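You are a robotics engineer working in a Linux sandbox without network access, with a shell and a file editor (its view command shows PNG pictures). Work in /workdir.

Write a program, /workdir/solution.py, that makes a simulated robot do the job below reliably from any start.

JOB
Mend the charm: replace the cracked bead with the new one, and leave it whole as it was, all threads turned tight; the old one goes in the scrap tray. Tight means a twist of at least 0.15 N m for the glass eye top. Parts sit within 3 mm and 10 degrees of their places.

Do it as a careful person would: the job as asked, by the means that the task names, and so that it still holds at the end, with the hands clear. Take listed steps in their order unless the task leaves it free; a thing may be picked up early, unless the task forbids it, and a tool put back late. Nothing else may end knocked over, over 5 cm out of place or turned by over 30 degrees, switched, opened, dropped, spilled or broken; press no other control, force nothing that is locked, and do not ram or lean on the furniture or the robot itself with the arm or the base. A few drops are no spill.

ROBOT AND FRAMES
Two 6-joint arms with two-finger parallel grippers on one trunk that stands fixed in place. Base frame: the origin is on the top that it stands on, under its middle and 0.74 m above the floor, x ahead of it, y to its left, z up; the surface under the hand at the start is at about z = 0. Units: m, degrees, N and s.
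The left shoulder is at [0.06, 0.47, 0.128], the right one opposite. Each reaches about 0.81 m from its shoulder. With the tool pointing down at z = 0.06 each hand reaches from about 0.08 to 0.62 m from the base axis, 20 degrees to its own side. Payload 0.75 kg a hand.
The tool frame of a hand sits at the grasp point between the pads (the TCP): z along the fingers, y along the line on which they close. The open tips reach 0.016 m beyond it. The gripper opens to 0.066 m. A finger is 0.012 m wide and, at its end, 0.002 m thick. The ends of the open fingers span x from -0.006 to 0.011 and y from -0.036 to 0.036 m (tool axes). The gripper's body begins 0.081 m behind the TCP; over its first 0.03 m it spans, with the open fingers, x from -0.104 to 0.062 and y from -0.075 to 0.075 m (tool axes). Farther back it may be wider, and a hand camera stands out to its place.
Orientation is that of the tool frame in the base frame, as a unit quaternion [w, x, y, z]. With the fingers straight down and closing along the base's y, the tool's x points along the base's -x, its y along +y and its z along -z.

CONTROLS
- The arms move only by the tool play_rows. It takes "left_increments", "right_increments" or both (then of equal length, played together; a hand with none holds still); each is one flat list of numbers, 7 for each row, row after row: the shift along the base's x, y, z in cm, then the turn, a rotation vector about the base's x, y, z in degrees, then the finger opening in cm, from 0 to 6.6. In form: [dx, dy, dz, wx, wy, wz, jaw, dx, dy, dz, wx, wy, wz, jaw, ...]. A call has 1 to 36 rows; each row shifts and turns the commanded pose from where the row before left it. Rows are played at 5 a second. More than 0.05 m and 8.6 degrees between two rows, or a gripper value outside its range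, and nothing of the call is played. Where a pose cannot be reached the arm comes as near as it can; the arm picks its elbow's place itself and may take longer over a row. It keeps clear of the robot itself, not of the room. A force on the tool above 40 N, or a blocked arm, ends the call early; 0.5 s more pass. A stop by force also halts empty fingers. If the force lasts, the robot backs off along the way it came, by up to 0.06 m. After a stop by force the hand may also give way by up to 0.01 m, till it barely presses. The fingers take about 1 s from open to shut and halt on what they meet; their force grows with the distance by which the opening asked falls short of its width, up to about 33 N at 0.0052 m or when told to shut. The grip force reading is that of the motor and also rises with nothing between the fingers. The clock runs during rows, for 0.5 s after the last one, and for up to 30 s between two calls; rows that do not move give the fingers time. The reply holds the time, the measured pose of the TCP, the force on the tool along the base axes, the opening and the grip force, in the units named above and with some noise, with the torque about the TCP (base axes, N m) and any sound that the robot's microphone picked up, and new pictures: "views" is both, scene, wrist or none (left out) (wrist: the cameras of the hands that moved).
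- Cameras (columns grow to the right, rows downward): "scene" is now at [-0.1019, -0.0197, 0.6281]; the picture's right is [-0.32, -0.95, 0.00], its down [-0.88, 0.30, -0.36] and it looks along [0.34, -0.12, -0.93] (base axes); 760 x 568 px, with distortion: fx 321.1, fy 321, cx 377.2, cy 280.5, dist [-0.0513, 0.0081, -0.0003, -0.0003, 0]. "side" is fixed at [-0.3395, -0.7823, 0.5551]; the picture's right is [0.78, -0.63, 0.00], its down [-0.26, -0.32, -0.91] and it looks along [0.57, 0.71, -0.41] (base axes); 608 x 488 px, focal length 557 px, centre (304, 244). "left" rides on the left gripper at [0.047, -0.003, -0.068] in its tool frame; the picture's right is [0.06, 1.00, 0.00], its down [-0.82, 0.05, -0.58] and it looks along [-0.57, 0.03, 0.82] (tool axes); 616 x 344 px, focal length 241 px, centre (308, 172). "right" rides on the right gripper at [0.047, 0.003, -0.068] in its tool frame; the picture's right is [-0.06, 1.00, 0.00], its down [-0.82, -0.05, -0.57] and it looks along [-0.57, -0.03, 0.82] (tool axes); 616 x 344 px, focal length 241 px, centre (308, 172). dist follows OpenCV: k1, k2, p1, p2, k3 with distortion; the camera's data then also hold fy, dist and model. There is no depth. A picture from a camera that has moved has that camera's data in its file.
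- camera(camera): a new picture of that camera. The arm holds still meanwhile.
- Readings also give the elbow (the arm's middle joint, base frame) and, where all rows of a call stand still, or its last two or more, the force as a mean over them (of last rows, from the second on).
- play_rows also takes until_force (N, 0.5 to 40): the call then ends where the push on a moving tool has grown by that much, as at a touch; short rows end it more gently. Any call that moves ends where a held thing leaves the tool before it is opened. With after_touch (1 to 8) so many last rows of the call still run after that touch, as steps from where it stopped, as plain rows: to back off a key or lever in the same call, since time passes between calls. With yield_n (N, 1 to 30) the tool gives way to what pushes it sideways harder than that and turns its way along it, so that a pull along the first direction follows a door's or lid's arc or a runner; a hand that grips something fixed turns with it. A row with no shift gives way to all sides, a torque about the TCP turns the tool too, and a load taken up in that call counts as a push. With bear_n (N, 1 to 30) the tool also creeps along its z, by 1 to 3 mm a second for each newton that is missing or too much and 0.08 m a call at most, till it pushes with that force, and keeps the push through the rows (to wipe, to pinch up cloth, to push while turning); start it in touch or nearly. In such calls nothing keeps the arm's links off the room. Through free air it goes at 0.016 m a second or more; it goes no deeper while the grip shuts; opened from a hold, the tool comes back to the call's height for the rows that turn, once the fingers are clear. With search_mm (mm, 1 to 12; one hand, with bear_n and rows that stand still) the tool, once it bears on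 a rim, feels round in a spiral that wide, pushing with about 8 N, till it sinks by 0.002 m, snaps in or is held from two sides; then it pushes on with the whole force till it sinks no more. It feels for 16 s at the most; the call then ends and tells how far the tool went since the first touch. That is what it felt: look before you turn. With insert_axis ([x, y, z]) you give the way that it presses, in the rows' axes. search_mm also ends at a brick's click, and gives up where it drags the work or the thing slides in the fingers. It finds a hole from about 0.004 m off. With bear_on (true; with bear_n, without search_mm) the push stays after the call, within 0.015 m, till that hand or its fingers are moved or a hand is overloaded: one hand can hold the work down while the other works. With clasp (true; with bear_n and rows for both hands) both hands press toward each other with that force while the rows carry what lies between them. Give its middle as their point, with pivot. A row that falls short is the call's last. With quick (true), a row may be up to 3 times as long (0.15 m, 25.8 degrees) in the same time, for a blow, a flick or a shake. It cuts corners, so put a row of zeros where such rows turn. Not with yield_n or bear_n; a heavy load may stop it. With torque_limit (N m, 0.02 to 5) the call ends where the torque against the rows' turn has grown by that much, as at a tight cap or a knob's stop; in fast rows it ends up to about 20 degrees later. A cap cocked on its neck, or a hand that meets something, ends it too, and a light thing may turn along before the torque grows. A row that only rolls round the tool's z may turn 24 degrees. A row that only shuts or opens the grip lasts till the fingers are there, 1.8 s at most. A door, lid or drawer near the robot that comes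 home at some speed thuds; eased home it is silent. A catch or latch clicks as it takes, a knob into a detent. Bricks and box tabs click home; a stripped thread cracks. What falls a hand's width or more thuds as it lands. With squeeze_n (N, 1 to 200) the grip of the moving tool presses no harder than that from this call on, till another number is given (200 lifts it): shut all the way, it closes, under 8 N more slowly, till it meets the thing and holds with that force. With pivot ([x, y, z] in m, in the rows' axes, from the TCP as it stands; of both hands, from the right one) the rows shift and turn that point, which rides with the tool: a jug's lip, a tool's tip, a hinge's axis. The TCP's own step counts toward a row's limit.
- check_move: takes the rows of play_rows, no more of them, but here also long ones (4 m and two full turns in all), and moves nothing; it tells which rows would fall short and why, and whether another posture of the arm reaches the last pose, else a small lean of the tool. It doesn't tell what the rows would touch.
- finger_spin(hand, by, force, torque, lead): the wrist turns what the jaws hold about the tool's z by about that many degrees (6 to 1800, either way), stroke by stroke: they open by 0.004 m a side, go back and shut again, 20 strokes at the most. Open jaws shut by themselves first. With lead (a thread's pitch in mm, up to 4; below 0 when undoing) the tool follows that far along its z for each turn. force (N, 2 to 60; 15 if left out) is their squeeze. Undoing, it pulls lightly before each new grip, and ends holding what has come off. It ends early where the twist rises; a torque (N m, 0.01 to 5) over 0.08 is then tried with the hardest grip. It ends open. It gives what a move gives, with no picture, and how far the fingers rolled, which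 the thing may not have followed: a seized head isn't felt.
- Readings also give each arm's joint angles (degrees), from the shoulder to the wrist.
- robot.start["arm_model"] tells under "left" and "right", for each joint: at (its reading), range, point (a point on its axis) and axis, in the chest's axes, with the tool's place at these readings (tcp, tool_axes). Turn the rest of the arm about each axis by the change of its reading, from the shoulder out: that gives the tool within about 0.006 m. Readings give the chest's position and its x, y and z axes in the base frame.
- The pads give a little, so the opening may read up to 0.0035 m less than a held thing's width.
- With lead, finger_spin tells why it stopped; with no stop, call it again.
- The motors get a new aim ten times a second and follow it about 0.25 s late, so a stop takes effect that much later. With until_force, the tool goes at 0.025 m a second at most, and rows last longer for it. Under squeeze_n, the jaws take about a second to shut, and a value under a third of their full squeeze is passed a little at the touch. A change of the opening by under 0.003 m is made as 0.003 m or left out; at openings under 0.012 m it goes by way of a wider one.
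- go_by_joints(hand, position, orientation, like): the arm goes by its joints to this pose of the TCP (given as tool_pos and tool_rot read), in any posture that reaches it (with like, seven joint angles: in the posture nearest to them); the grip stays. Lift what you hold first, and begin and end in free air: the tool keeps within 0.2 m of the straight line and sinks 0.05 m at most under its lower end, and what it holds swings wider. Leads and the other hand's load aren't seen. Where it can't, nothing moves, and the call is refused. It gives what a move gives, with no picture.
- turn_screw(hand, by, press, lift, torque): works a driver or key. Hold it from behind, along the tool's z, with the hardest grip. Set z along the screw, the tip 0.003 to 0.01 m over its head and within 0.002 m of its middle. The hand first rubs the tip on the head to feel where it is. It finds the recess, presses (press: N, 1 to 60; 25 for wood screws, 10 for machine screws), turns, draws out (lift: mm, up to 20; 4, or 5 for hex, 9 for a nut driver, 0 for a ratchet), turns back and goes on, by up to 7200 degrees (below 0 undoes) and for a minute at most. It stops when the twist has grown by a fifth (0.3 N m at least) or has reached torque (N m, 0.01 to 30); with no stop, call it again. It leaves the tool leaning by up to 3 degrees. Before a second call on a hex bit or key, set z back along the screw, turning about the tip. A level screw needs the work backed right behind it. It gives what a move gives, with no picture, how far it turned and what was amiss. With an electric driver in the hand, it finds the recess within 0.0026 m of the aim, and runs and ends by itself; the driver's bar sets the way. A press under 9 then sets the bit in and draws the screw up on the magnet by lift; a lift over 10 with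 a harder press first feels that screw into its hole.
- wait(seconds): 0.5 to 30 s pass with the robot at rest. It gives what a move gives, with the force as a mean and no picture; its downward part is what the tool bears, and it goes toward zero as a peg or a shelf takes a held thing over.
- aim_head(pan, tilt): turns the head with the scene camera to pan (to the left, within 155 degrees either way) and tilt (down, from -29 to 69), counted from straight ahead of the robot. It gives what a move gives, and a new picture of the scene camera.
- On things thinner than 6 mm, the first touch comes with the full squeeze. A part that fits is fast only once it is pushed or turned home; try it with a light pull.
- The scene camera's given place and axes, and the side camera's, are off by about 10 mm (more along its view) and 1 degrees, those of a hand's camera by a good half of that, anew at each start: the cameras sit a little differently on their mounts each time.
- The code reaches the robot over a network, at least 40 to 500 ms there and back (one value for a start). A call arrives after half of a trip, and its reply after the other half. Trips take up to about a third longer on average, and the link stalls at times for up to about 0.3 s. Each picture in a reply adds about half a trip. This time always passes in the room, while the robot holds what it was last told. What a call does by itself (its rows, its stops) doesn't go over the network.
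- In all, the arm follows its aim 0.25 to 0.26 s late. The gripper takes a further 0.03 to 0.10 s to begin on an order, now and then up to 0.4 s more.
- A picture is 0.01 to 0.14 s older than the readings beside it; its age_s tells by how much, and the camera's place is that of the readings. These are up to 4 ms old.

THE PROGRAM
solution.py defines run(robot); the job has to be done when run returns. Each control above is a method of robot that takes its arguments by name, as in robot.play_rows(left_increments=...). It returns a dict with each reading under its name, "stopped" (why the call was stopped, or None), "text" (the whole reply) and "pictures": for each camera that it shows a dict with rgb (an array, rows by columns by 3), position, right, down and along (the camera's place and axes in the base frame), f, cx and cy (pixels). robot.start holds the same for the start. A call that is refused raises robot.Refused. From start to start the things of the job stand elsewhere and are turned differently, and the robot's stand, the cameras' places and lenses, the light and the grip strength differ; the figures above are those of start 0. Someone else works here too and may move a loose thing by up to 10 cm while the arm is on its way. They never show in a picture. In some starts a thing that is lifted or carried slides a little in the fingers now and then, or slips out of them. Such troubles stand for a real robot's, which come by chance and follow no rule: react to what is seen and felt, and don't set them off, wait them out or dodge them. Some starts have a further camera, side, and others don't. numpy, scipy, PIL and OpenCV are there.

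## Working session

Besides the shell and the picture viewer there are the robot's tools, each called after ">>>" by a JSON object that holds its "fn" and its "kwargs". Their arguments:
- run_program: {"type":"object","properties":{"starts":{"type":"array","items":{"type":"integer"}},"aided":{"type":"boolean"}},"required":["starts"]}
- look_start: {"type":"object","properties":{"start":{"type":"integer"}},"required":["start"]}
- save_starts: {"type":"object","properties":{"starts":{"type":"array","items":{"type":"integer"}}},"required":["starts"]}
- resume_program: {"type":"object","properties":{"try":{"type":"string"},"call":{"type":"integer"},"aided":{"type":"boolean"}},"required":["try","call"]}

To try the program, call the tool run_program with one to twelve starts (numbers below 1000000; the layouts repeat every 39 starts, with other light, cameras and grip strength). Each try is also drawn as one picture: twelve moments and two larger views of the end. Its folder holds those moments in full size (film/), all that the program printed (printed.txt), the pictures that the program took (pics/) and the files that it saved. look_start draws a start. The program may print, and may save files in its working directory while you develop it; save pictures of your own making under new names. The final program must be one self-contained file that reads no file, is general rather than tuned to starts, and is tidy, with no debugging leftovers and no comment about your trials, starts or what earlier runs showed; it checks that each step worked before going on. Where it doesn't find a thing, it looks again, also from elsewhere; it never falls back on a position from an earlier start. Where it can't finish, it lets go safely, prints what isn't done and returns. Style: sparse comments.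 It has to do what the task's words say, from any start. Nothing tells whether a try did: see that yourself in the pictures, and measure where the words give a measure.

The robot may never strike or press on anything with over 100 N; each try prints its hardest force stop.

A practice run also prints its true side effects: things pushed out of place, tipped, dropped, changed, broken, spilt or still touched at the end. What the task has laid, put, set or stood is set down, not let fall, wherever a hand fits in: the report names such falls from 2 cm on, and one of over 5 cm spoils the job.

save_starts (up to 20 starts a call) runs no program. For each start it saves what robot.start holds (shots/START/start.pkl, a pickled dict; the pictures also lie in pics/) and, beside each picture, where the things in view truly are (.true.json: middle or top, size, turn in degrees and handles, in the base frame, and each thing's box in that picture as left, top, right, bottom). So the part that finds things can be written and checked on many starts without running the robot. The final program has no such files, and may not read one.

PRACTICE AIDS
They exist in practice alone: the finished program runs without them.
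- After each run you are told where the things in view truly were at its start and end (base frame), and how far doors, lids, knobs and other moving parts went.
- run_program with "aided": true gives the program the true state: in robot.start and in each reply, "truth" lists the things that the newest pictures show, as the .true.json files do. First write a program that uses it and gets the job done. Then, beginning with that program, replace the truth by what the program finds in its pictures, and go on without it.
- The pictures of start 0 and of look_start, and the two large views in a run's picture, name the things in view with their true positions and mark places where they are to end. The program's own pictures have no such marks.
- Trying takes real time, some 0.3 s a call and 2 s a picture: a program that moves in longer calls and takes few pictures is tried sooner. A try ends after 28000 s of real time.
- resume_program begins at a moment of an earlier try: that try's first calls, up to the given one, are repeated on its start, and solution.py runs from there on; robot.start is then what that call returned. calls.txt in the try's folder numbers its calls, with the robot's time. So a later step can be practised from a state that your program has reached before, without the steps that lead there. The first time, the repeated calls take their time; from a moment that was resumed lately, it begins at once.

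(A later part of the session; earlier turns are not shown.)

```bash
cd /workdir; python3 -c "
from PIL import Image
for k in range(4):
    W=Image.new('RGB',(760*2,568*2))
    for j in range(4):
        W.paste(Image.open(f'shots/{k*4+j}/pics/000_scene.png'),((j%2)*760,(j//2)*568))
    W.save(f'/tmp/m{k}.png')
im=Image.open('shots/0/pics/000_scene.png').crop((130,50,530,360)).resize((1600,1240),Image.LANCZOS); im.save('/tmp/a.png')
im=Image.open('shots/0/pics/000_side.png').crop((140,190,360,450)).resize((1100,1300),Image.LANCZOS); im.save('/tmp/b.png')
"
```

```text
(no output)
```

View /tmp/a.png

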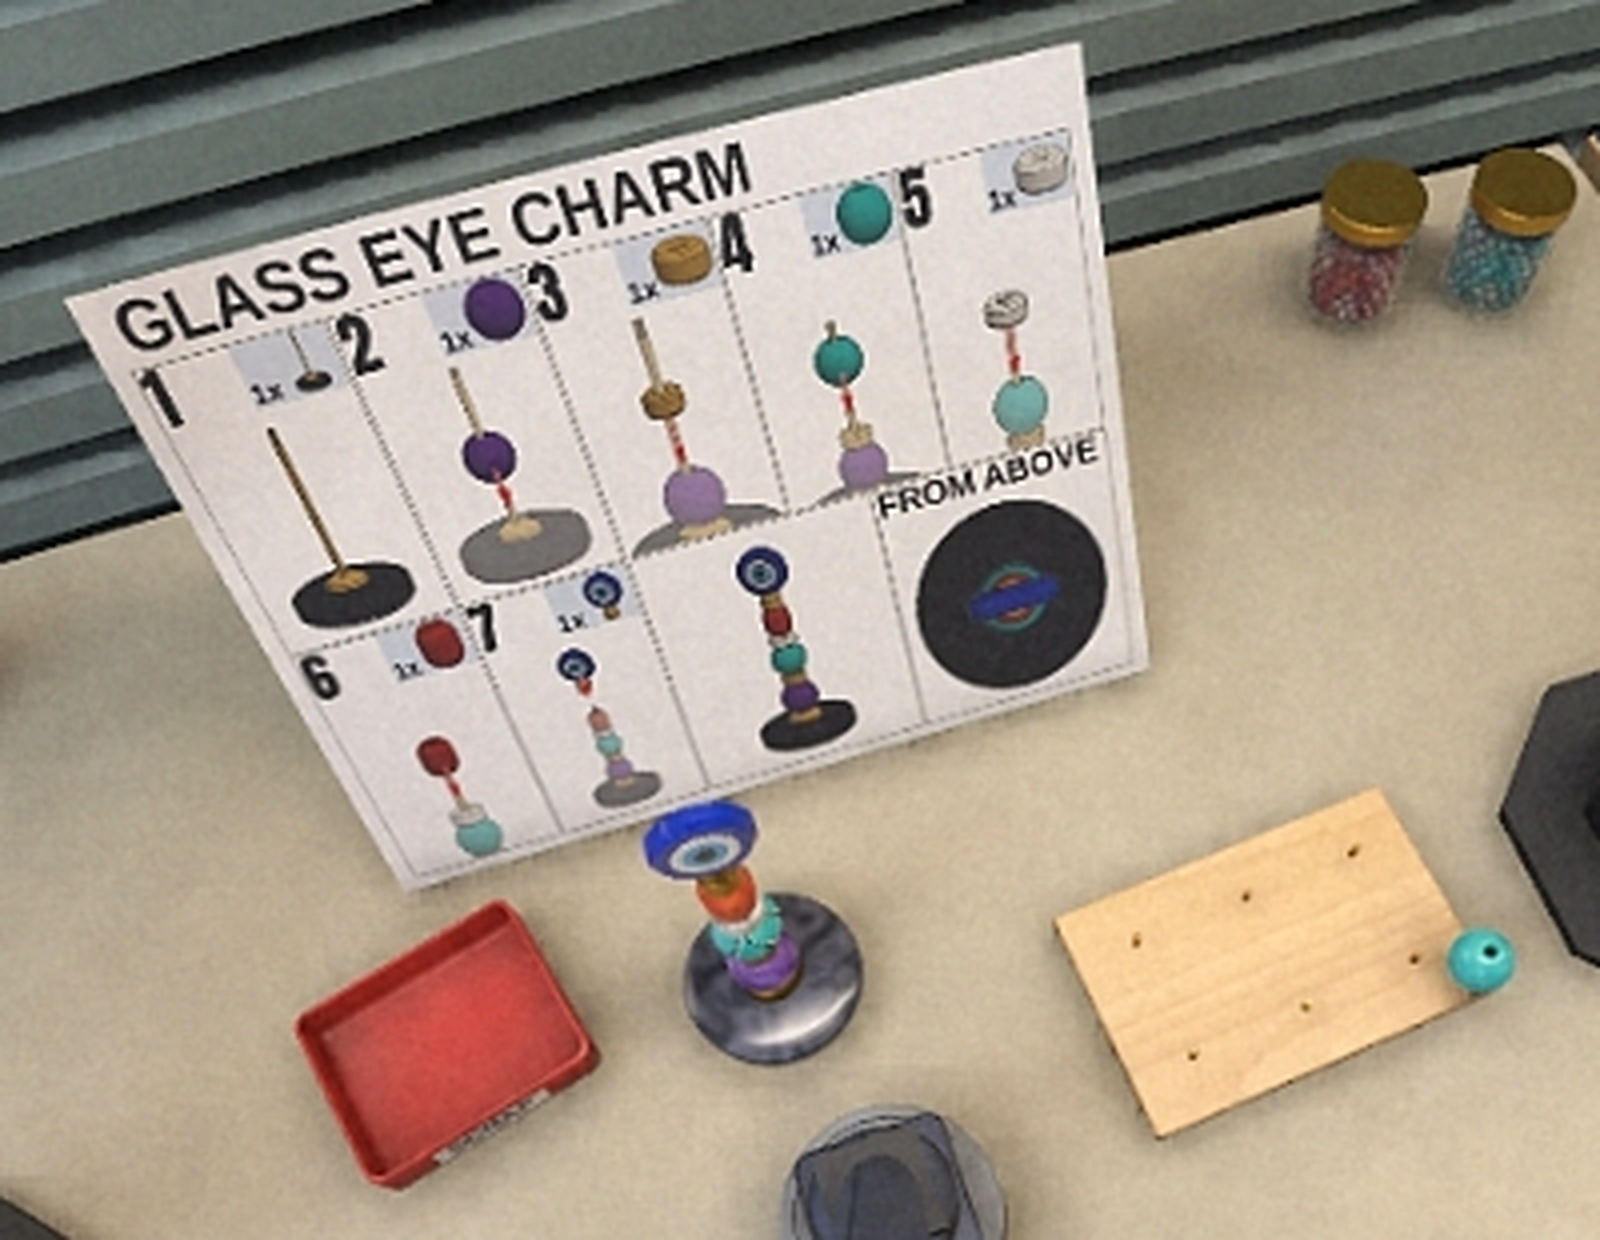

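View /tmp/b.png

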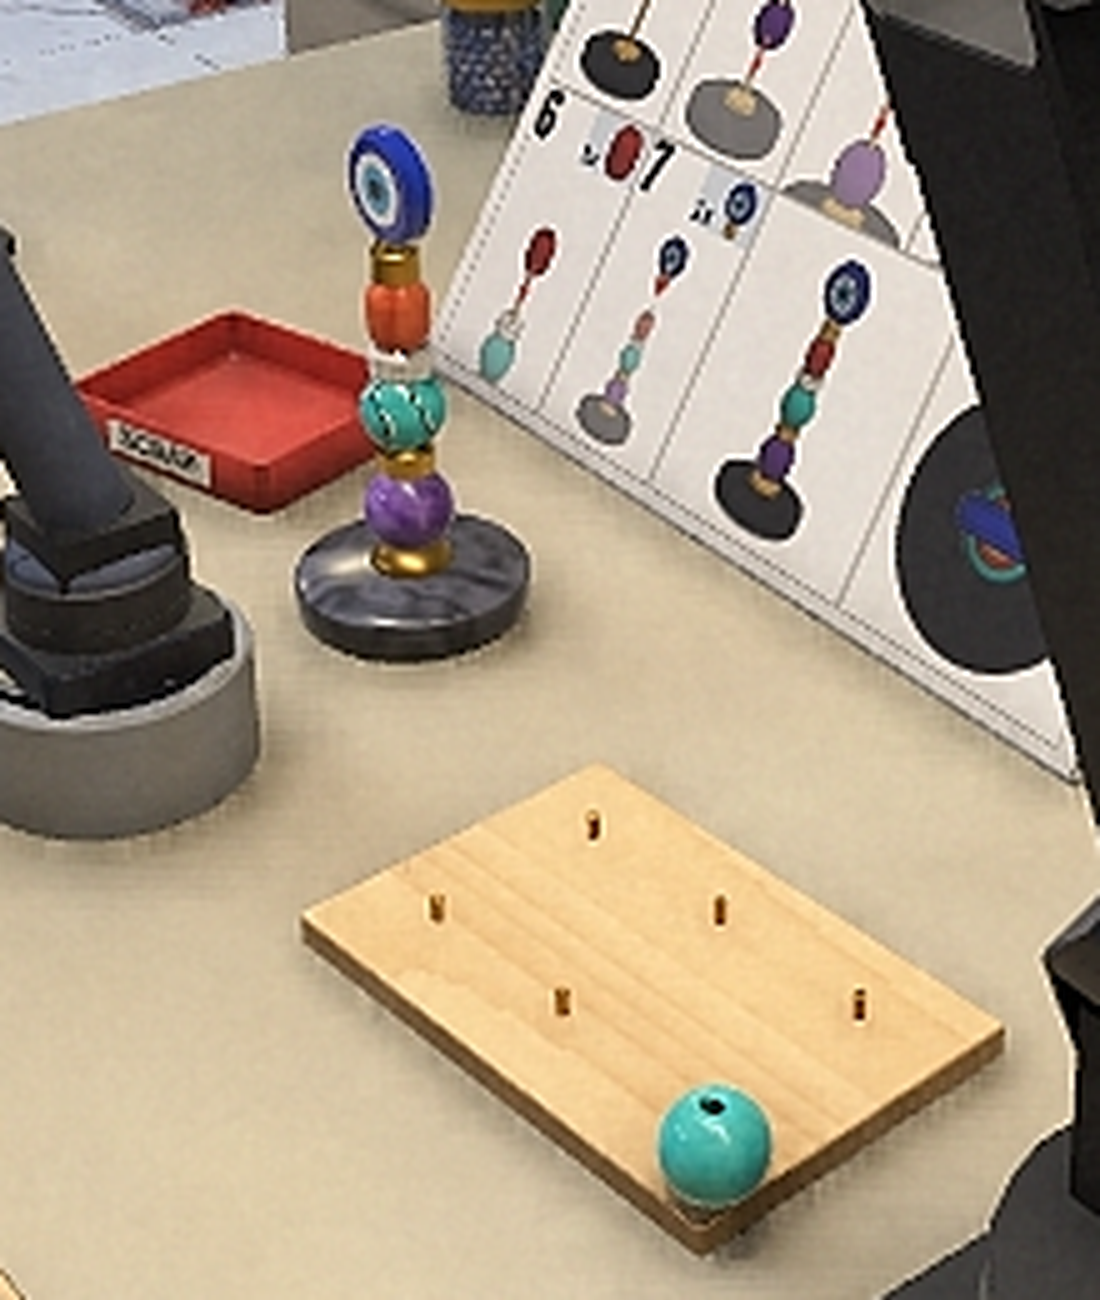

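View /tmp/m0.png

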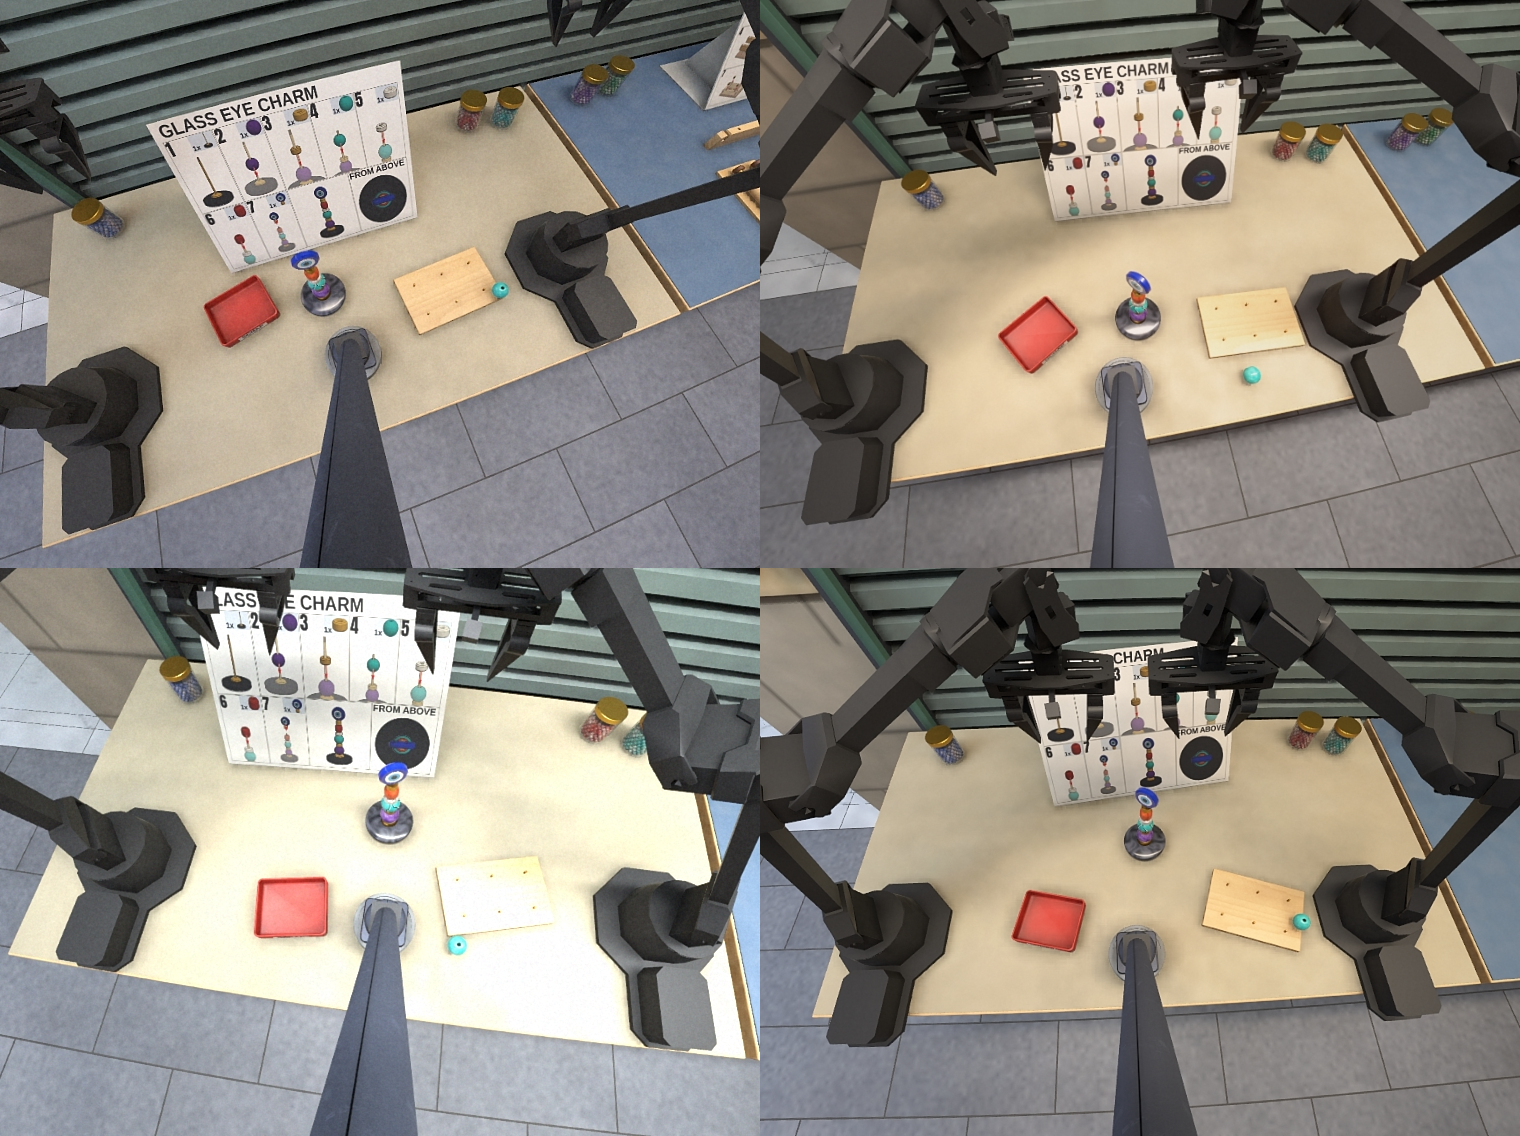

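```bash
cd /workdir; cat > tools_list.py <<'E'
import json,pickle,glob
for i in range(40):
    T={}
    for c in ['scene','left','right','side']:
        try: t=json.load(open(f'shots/{i}/pics/000_{c}.true.json'))['things']
        except: continue
        for x in t:
            if 'centre' in x: T[x['name']]=x
    s=pickle.load(open(f'shots/{i}/start.pkl','rb'))
    def f(n,z=False):
        if n not in T: return '   none'.ljust(20)
        x=T[n]; return (f"{x['centre'][0]:.3f},{x['centre'][1]:.3f}"+(f",{x['centre'][2]:.3f} t{x['tilt']}" if z else '')+f" y{x['yaw']:.0f}").ljust(20)
    print(f'{i:2d}',len(s['pictures']),'C',f('charm foot'),'N',f('new bead',1).ljust(32),'B',f('bead peg board'),'T',f('scrap tray'),'L',f('leaflet'), f"{T['cracked bead']['centre'][2]} {T['glass eye top']['centre'][2]} {T['glass eye top']['yaw']-T['charm foot']['yaw']}", set(T)-{'charm foot','amethyst bead','brass spacer','new bead','white spacer','carnelian bead','glass eye top','cracked bead','scrap tray','leaflet','bead peg board','sealed bead pot'} or '')
E
python3 tools_list.py; python3 -c "
from PIL import Image
W=Image.new('RGB',(380*5,284*4))
for j in range(20):
    W.paste(Image.open(f'shots/{j+4}/pics/000_scene.png').resize((380,284),Image.LANCZOS),((j%5)*380,(j//5)*284))
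W.save(f'/tmp/m0.png')
W=Image.new('RGB',(380*5,284*3))
for j in range(15):
    W.paste(Image.open(f'shots/{j+24}/pics/000_scene.png').resize((380,284),Image.LANCZOS),((j%5)*380,(j//5)*284))
W.save(f'/tmp/m1.png')
"
```

```text
 0 4 C 0.137,0.022 y-89     N 0.026,-0.310,0.027 t0 y138       B    none              T 0.156,0.185 y-75     L 0.344,-0.014 y-90    0.085 0.167 0.0 
 1 4 C 0.129,-0.046 y-138   N -0.017,-0.233,0.016 t101 y100    B 0.086,-0.264 y-92    T 0.127,0.149 y-55     L 0.484,-0.108 y-92    0.085 0.167 0.0 
 2 4 C 0.195,0.015 y-68     N -0.016,-0.124,0.015 t0 y-46      B 0.080,-0.186 y-76    T 0.011,0.160 y-80     L 0.392,0.151 y-87     0.085 0.167 0.0 
 3 4 C 0.238,-0.028 y-123   N 0.044,-0.317,0.027 t0 y119       B 0.080,-0.239 y-109   T 0.072,0.165 y-103    L 0.465,-0.019 y-82    0.085 0.167 0.0 
 4 4 C 0.010,0.169 y-114    N 0.187,0.049,0.015 t0 y128        B    none              T 0.218,0.174 y-58     L 0.449,0.147 y-101    0.085 0.167 0.0 
 5 4 C 0.154,-0.002 y-90    N 0.190,-0.098,0.015 t0 y134       B    none              T 0.132,0.188 y-63     L 0.431,-0.108 y-78    0.085 0.167 0.0 
 6 4 C 0.216,-0.040 y-103   N -0.006,-0.342,0.016 t57 y52      B 0.099,-0.259 y-95    T 0.215,0.202 y-93     L 0.416,0.050 y-85     0.085 0.167 0.0 
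 7 4 C 0.176,-0.030 y-112   N 0.022,-0.257,0.015 t0 y-104      B -0.051,-0.163 y-94   T 0.142,0.174 y-110    L 0.397,-0.057 y-90    0.085 0.167 0.0 
 8 4 C 0.260,-0.168 y-102   N 0.248,-0.314,0.015 t0 y-76       B    none              T    none              L 0.435,-0.142 y-88    0.085 0.167 0.0 
 9 4 C 0.117,0.007 y-83     N 0.261,-0.112,0.015 t0 y46        B 0.066,-0.207 y-125   T 0.133,0.165 y-110    L 0.439,-0.144 y-97    0.085 0.167 0.0 
10 4 C 0.157,-0.001 y-77    N -0.079,-0.248,0.027 t0 y120      B -0.019,-0.185 y-100  T 0.027,0.149 y-117    L 0.418,0.001 y-97     0.085 0.167 0.0 
11 4 C 0.191,-0.035 y-118   N 0.189,-0.266,0.027 t0 y-170      B 0.144,-0.242 y-107   T 0.134,0.136 y-108    L 0.375,0.064 y-93     0.085 0.167 0.0 
12 4 C 0.199,0.032 y-62     N -0.016,-0.302,0.015 t0 y-126     B    none              T 0.064,0.166 y-88     L 0.386,-0.080 y-92    0.085 0.167 0.0 
13 4 C 0.147,-0.022 y-65    N 0.145,-0.184,0.027 t0 y-151      B 0.145,-0.210 y-83    T 0.155,0.198 y-74     L 0.384,0.015 y-85     0.085 0.167 0.0 
14 4 C 0.138,-0.033 y-140   N 0.074,-0.269,0.027 t2 y-145      B 0.142,-0.225 y-129   T 0.138,0.127 y-126    L 0.422,0.067 y-100    0.085 0.167 0.0 
15 4 C 0.296,0.080 y-87     N 0.137,-0.170,0.027 t0 y-105      B 0.142,-0.241 y-86    T 0.161,0.065 y-65     L 0.463,-0.109 y-88    0.085 0.167 0.0 
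16 4 C 0.227,0.043 y-86     N 0.155,-0.047,0.015 t0 y-12       B    none              T 0.090,0.183 y-89     L 0.425,0.131 y-98     0.085 0.167 0.0 
17 4 C 0.089,0.187 y-100    N 0.124,0.001,0.015 t0 y77         B    none              T 0.228,0.149 y-76     L 0.415,0.135 y-93     0.085 0.167 0.0 
18 4 C 0.177,-0.034 y-16    N 0.161,-0.181,0.027 t0 y14        B 0.105,-0.254 y-87    T 0.137,0.159 y-87     L 0.403,-0.105 y-82    0.085 0.167 0.0 
19 4 C 0.199,0.061 y-90     N 0.123,-0.034,0.015 t0 y-41       B 0.137,-0.200 y-105   T    none              L 0.387,-0.030 y-93    0.085 0.167 0.0 
20 4 C 0.147,-0.025 y-29    N 0.196,-0.112,0.016 t143 y-36     B 0.163,-0.243 y-88    T 0.136,0.131 y-70     L 0.427,0.104 y-79     0.085 0.167 0.0 
21 4 C 0.101,0.123 y-95     N 0.222,-0.257,0.015 t0 y119       B    none              T 0.101,0.258 y-104    L    none              0.085 0.167 0.0 
22 4 C 0.171,0.017 y-48     N -0.037,-0.112,0.015 t0 y-24      B 0.065,-0.195 y-79    T 0.242,0.190 y-84     L 0.467,-0.100 y-95    0.085 0.167 0.0 
23 4 C 0.127,0.012 y-63     N 0.268,-0.232,0.015 t0 y5         B 0.188,-0.228 y-85    T 0.192,0.189 y-55     L 0.436,-0.023 y-91    0.085 0.167 0.0 
24 4 C 0.247,-0.202 y-86    N 0.154,0.049,0.015 t0 y-95        B    none              T 0.112,0.243 y-81     L 0.349,0.109 y-105    0.085 0.167 0.0 
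25 4 C 0.142,-0.022 y-126   N 0.040,-0.095,0.016 t57 y140      B 0.114,-0.213 y-63    T 0.153,0.203 y-125    L 0.442,0.084 y-95     0.085 0.167 0.0 
26 4 C 0.141,-0.024 y-105   N 0.215,-0.138,0.015 t0 y-30       B 0.030,-0.223 y-111   T 0.088,0.146 y-66     L 0.393,-0.017 y-97    0.085 0.167 0.0 
27 4 C 0.274,0.018 y-87     N 0.192,-0.097,0.015 t0 y-66       B 0.129,-0.253 y-51    T 0.136,0.061 y-95     L 0.459,-0.005 y-83    0.085 0.167 0.0 
28 4 C 0.218,-0.045 y-168   N 0.015,-0.136,0.027 t0 y-5        B -0.005,-0.215 y-66   T 0.107,0.134 y-128    L 0.399,-0.120 y-90    0.085 0.167 0.0 
29 4 C 0.257,-0.004 y-66    N 0.237,-0.373,0.015 t0 y103       B 0.114,-0.252 y-82    T 0.088,0.171 y-122    L 0.447,-0.004 y-86    0.085 0.167 0.0 
30 4 C 0.132,-0.009 y-122   N 0.262,0.025,0.015 t0 y-167       B 0.167,-0.243 y-105   T 0.230,0.189 y-114    L 0.483,0.069 y-89     0.085 0.167 0.0 
31 4 C 0.136,-0.029 y129    N -0.014,0.130,0.015 t0 y53        B    none              T    none              L    none              0.085 0.167 0.0 
32 4 C 0.247,0.099 y-45     N 0.217,-0.206,0.027 t0 y-117      B    none              T    none              L 0.440,0.075 y-91     0.085 0.167 0.0 
33 4 C 0.129,-0.003 y-99    N 0.104,-0.291,0.015 t0 y40        B 0.098,-0.165 y-91    T 0.001,0.164 y-91     L 0.416,0.017 y-90     0.085 0.167 0.0 
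34 4 C 0.170,0.002 y-107    N 0.346,-0.277,0.016 t36 y143      B 0.149,-0.249 y-64    T 0.138,0.155 y-102    L 0.422,-0.048 y-97    0.085 0.167 0.0 
35 4 C 0.137,-0.074 y97     N -0.078,0.194,0.016 t143 y162     B    none              T    none              L    none              0.085 0.167 0.0 
36 4 C 0.131,-0.057 y-111   N 0.052,-0.186,0.027 t0 y170       B 0.057,-0.256 y-88    T    none              L 0.406,0.051 y-99     0.085 0.167 0.0 
37 4 C 0.175,-0.037 y-76    N 0.089,-0.165,0.015 t0 y-100      B 0.151,-0.255 y-102   T 0.121,0.149 y-86     L 0.400,-0.139 y-101   0.085 0.167 0.0 
38 4 C 0.153,0.013 y-91     N 0.138,-0.098,0.015 t0 y-121      B 0.100,-0.251 y-92    T 0.169,0.181 y-88     L 0.384,-0.073 y-96    0.085 0.167 0.0 
39 4 C 0.137,0.022 y-89     N 0.026,-0.310,0.027 t0 y138       B    none              T 0.156,0.185 y-75     L    none              0.085 0.167 0.0 
```

View /tmp/m0.png

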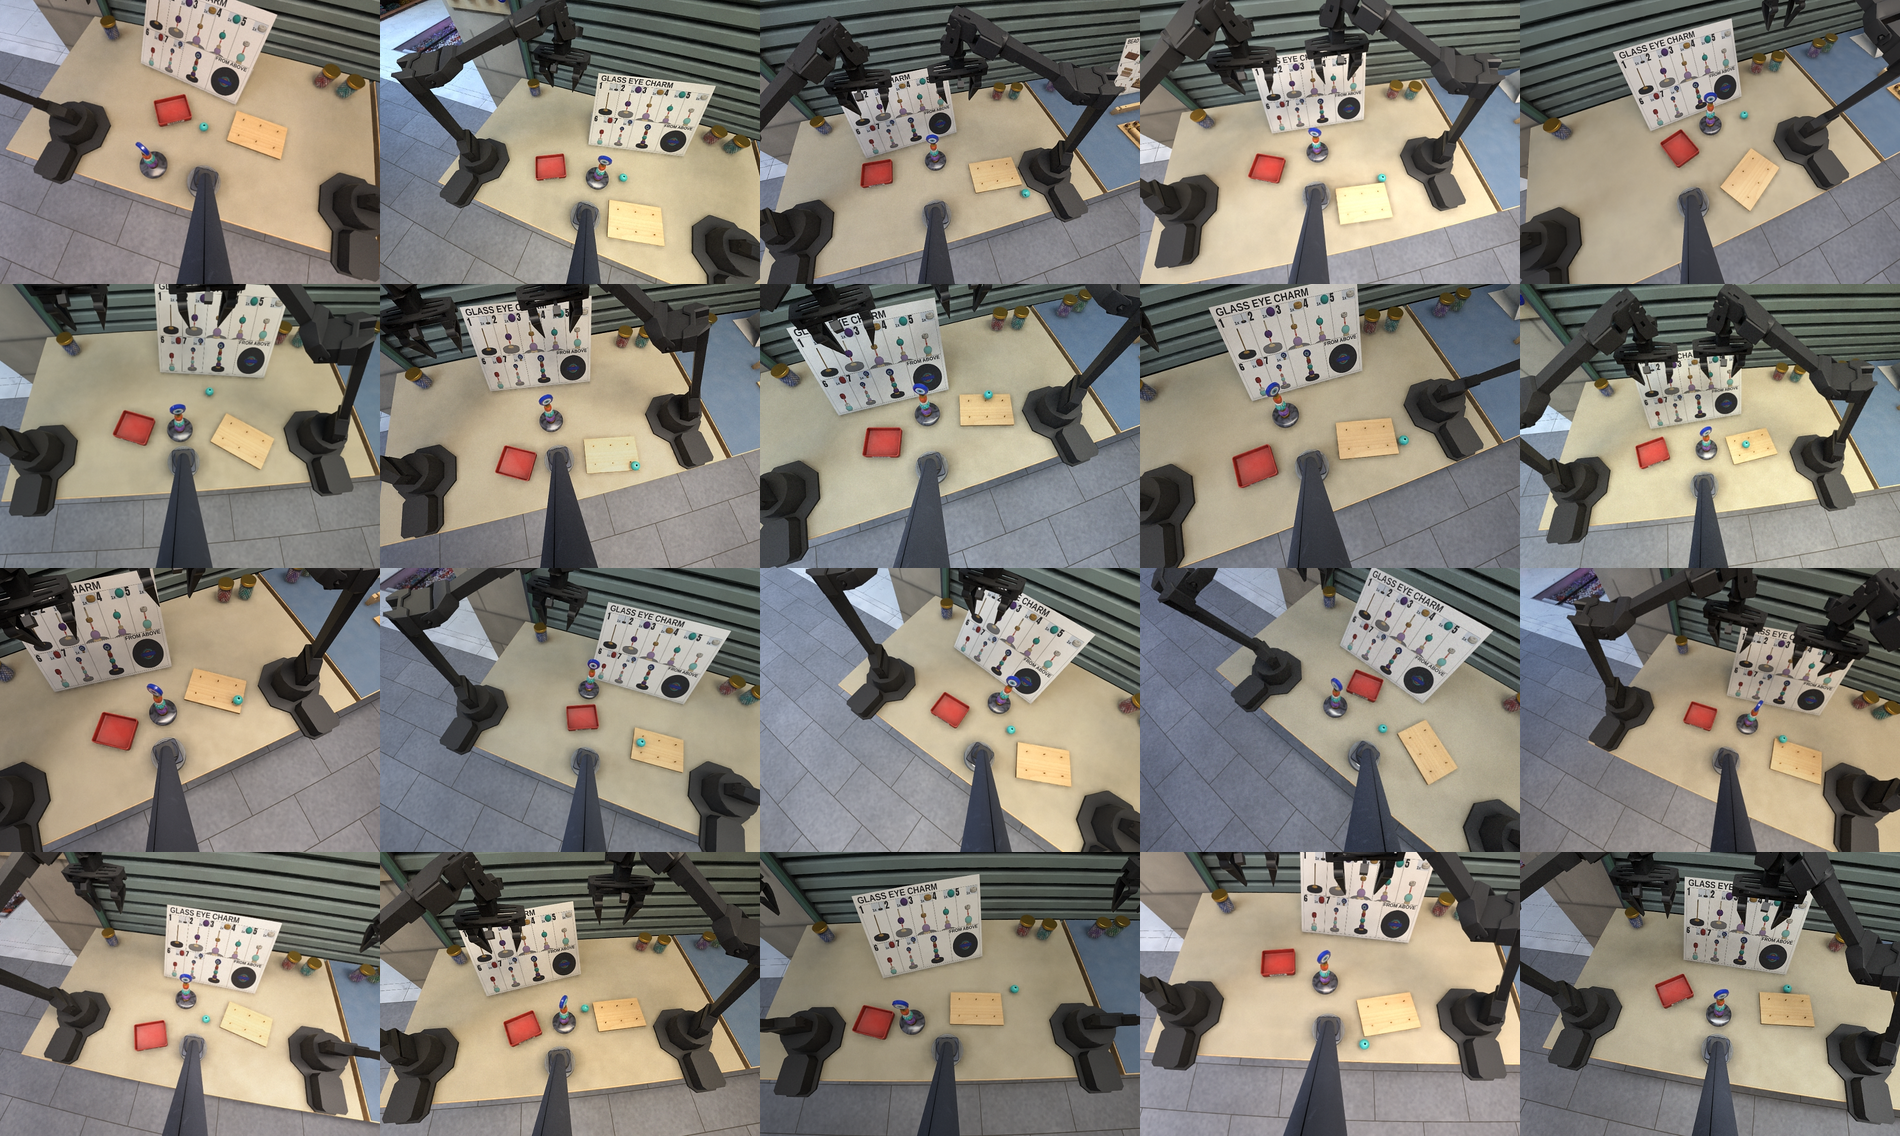

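View /tmp/m1.png

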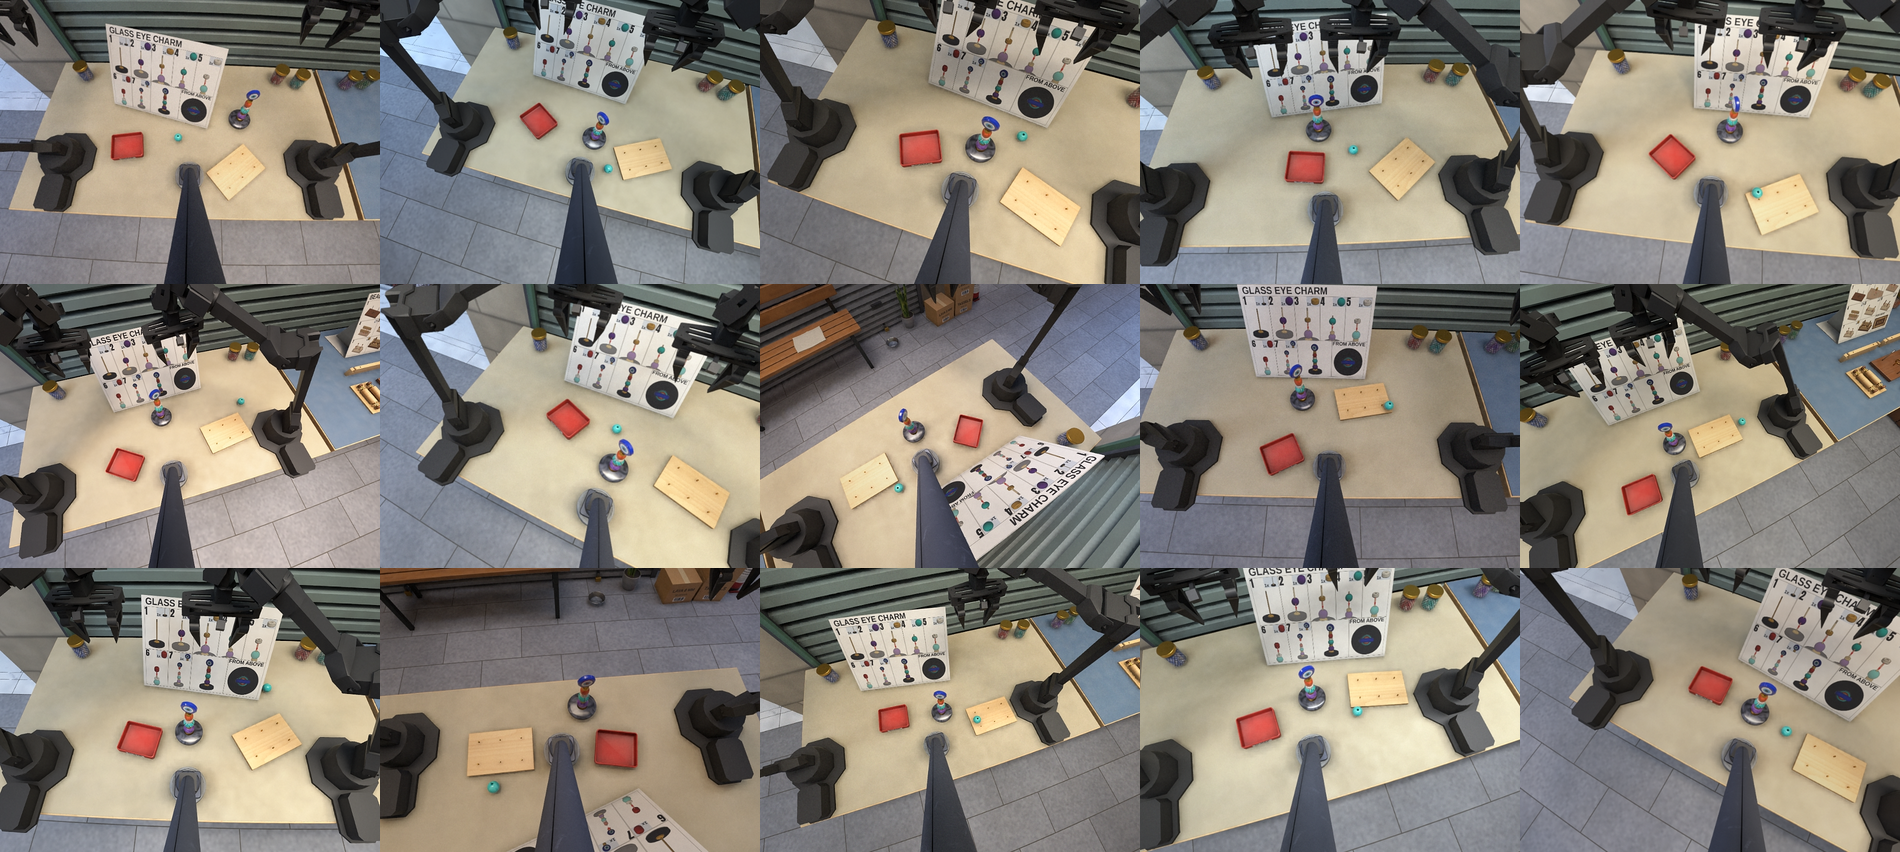

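```bash
mkdir -p /workdir/dev && cd /workdir && cat > dev/x0.py <<'E'
import numpy as np, pickle, os, time
from scipy.spatial.transform import Rotation as Rot
def q2R(q): return Rot.from_quat([q[1],q[2],q[3],q[0]]).as_matrix()
def down(yaw):
    return Rot.from_euler('z',yaw,degrees=True).as_matrix()@np.diag([-1.,1,-1])
class A:
    def __init__(s,robot):
        s.r=robot; s.last=robot.start; s.log=[]
        s.cmd={h:[np.array(s.last[h+'_tool_pos']),q2R(s.last[h+'_tool_rot'])] for h in('left','right')}
        s.jaw={'left':6.6,'right':6.6}
    def pose(s,h): return np.array(s.last[h+'_tool_pos']),q2R(s.last[h+'_tool_rot'])
    def rec(s,r,tag=''):
        s.last=r; s.log.append((tag,r)); return r
    def go(s,h,p,R=None,jaw=None,step=0.03,views=None,hold=0,tag='',**k):
        p0,R0=s.cmd[h]; p=np.array(p,float)
        if R is None: R=R0
        if jaw is not None: s.jaw[h]=jaw
        w=Rot.from_matrix(R@R0.T).as_rotvec(degrees=True)
        n=max(1,int(np.ceil(max(np.linalg.norm(p-p0)/step,np.linalg.norm(w)/8))))
        rows=[*((p-p0)*100/n),*(w/n),s.jaw[h]]*n+[0,0,0,0,0,0,s.jaw[h]]*hold
        if views: k['views']=views
        r=s.rec(s.r.play_rows(**{h+'_increments':[float(v) for v in rows]},**k),tag)
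        s.cmd[h]=[p,R]
        pm,Rm=s.pose(h)
        print(tag,h,'cmd',np.round(p*1000,1),'err',np.round((pm-p)*1000,1),np.round(Rot.from_matrix(Rm@R.T).as_rotvec(degrees=True),2),'F',r[h+'_contact_force'],'T',r[h+'_ft_torque'],'op',r[h+'_opening'],r[h+'_finger_force'],r['stopped'],r['clock'])
        return r
    def save(s): pickle.dump(s.log,open('log.pkl','wb'))
def truth(r,n):
    t=r['truth']; t=t['things'] if isinstance(t,dict) else t
    return [x for x in t if x['name']==n and 'centre' in x][0]
E
cat dev/x0.py > solution.py; cat >> solution.py <<'E'
def run(robot):
    print(os.getcwd(), os.listdir('.'), [m for m in dir(robot)])
    print(robot.start['truth'])
    a=A(robot)
    c=np.array(truth(robot.start,'charm foot')['centre']); c[2]=0
    h='right'
    a.go(h,[0.22,-0.25,0.32],down(60))
    r=a.go(h,c+[0,0,0.27],down(90),views='both')
    print(r['text'])
    for i in range(2): a.go(h,c+[0,0,0.27],hold=3)
    a.go(h,c+[0,0,0.23],views='both')
    for ax in range(3):
        p=c+[0,0,0.24]
        a.go(h,p)
        for d in [1,2,3,4,5,6,8,10,8,6,5,4,3,2,1,0,-2,-4]:
            e=np.zeros(3); e[ax]=d/1000
            a.go(h,p+e,tag=f'ax{ax}')
    a.go(h,c+[0,-0.04,0.23],views='wrist')
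    a.go(h,c+[0,-0.08,0.20],views='wrist')
    a.go(h,c+[0,-0.08,0.14],views='both')
    a.go(h,c+[0,-0.08,0.14],jaw=0,views='wrist',hold=4)
    a.go(h,c+[0,-0.08,0.14],jaw=3,views='wrist',hold=4)
    a.save()
E
```

```text
(no output)
```

>>> {"fn": "run_program", "kwargs": {"starts": [0], "aided": true}}

```text
start 0: the program ran to its end; ended at 64 s after 67 calls; force stops 0; side effects: none; picture: runs/003_start0/film.png
truly, at the start (base frame, m): charm foot middle [0.137, 0.022, 0.074], turned -89.0 degrees; amethyst bead middle [0.137, 0.022, 0.044], turned -89.0 degrees; brass spacer middle [0.137, 0.022, 0.065], turned -89.0 degrees; new bead middle [0.026, -0.31, 0.027], turned 138.0 degrees; white spacer middle [0.137, 0.022, 0.106], turned -89.0 degrees; carnelian bead middle [0.137, 0.022, 0.125], turned -89.0 degrees; glass eye top middle [0.137, 0.022, 0.167], turned -89.0 degrees; cracked bead middle [0.137, 0.022, 0.085], turned -89.0 degrees; scrap tray top [0.156, 0.185, 0.004], turned -75.0 degrees; sealed bead pot middle [0.45, -0.54, 0.039], turned -90.0 degrees; sealed bead pot middle [0.47, -0.45, 0.039], turned -90.0 degrees; scrap tray middle [0.156, 0.185, 0.013], turned -75.0 degrees; sealed bead pot middle [0.46, 0.45, 0.039], turned -90.0 degrees; leaflet middle [0.344, -0.014, 0.133], turned -90.0 degrees
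truly, at the end (base frame, m): charm foot middle [0.137, 0.022, 0.074], turned -89.0 degrees; amethyst bead middle [0.137, 0.022, 0.044], turned -89.0 degrees; brass spacer middle [0.137, 0.022, 0.065], turned -89.0 degrees; new bead middle [0.026, -0.31, 0.027], turned 138.0 degrees; white spacer middle [0.137, 0.022, 0.106], turned -89.0 degrees; carnelian bead middle [0.137, 0.022, 0.125], turned -89.0 degrees; glass eye top middle [0.137, 0.022, 0.167], turned -89.0 degrees; cracked bead middle [0.137, 0.022, 0.085], turned -89.0 degrees; scrap tray top [0.156, 0.185, 0.004], turned -75.0 degrees; leaflet middle [0.344, -0.014, 0.133], turned -90.0 degrees; bead peg board middle [0.067, -0.22, 0.011], turned -86.0 degrees; scrap tray middle [0.156, 0.185, 0.013], turned -75.0 degrees; sealed bead pot middle [0.46, 0.45, 0.039], turned -90.0 degrees
0.04, -0.02] op 0.0659 0.0 None 45.0
ax2 right cmd [137.  22. 246.] err [ 0.   0.1 -5. ] [-0.32  0.16 -0.16] F [-0.9, -5.6, -3.0] T [0.08, -0.04, -0.01] op 0.0659 0.0 None 45.9
ax2 right cmd [137.  22. 248.] err [ 0.1  0.5 -4. ] [-0.16  0.16 -0.16] F [-0.3, -5.4, -3.4] T [0.09, -0.03, 0.01] op 0.0659 0.1 None 46.7
ax2 right cmd [137.  22. 250.] err [ 0.1  0.2 -3.7] [-0.16  0.16 -0.16] F [-1.0, -6.2, -3.7] T [0.05, -0.07, -0.01] op 0.0659 0.1 None 47.5
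ax2 right cmd [137.  22. 248.] err [ 0.2  0.5 -1.6] [-0.16  0.16 -0.16] F [-1.0, -0.8, 1.0] T [-0.06, -0.02, -0.03] op 0.0659 0.1 None 48.3
ax2 right cmd [137.  22. 246.] err [ 0.2  1.6 -5.4] [-0.32  0.32 -0.16] F [0.2, 2.7, 2.4] T [-0.08, -0.01, 0.0] op 0.0659 0.0 None 49.2
ax2 right cmd [137.  22. 245.] err [ 0.4  1.7 -6.8] [-0.65  0.32 -0.08] F [1.4, 4.1, 2.8] T [-0.06, -0.01, 0.02] op 0.0659 0.2 None 50.0
ax2 right cmd [137.  22. 244.] err [ 0.3  1.8 -8.6] [-0.81  0.32 -0.16] F [0.2, 4.8, 1.6] T [-0.12, -0.02, -0.02] op 0.0659 0.1 None 50.8
ax2 right cmd [137.  22. 243.] err [ 0.2  2.  -8. ] [-0.81  0.32 -0.16] F [0.9, 4.5, 2.3] T [-0.12, 0.02, -0.03] op 0.0659 0.1 None 51.6
ax2 right cmd [137.  22. 242.] err [ 0.5  2.6 -9.7] [-0.89  0.24 -0.16] F [0.5, 4.3, 1.9] T [-0.09, -0.02, -0.03] op 0.0659 0.1 None 52.4
ax2 right cmd [137.  22. 241.] err [  0.8   2.5 -12. ] [-1.22  0.41 -0.16] F [1.4, 6.6, 2.6] T [-0.07, -0.04, 0.01] op 0.0659 0.1 None 53.2
ax2 right cmd [137.  22. 240.] err [  0.5   3.  -13.7] [-1.3   0.32 -0.16] F [0.5, 7.5, 2.3] T [-0.09, -0.02, -0.02] op 0.0659 0.1 None 54.1
ax2 right cmd [137.  22. 238.] err [  0.6   3.3 -15. ] [-1.54  0.41 -0.16] F [1.5, 7.0, 2.5] T [-0.09, 0.01, 0.0] op 0.0659 0.2 None 54.9
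ax2 right cmd [137.  22. 236.] err [  0.4   3.3 -15.8] [-1.54  0.41 -0.16] F [0.8, 6.0, 2.5] T [-0.09, -0.01, 0.0] op 0.0659 0.1 None 55.7
 right cmd [137. -18. 230.] err [ -0.9   3.2 -11.5] [-1.38  0.41  0.  ] F [0.6, 4.9, 1.8] T [-0.13, 0.01, 0.0] op 0.0659 0.0 None 56.7
 right cmd [137. -58. 200.] err [-1.2  2.7 -9.8] [-1.05  0.41 -0.16] F [0.3, 4.1, 0.7] T [-0.04, -0.02, 0.04] op 0.0659 0.1 None 57.8
 right cmd [137. -58. 140.] err [-1.6 -0.5  0.1] [0.08 0.24 0.  ] F [-0.5, 1.2, 1.5] T [-0.06, 0.01, 0.02] op 0.0659 0.1 None 58.9
 right cmd [137. -58. 140.] err [-1.4 -0.5 -0.3] [0.08 0.24 0.  ] F [-0.1, 1.0, 0.6] T [-0.01, 0.03, -0.01] op 0.0 25.0 None 61.4
 right cmd [137. -58. 140.] err [-1.4 -0.5 -0.4] [0.08 0.24 0.  ] F [0.4, -0.4, 1.7] T [-0.02, 0.03, -0.01] op 0.03 0.1 None 63.8
```

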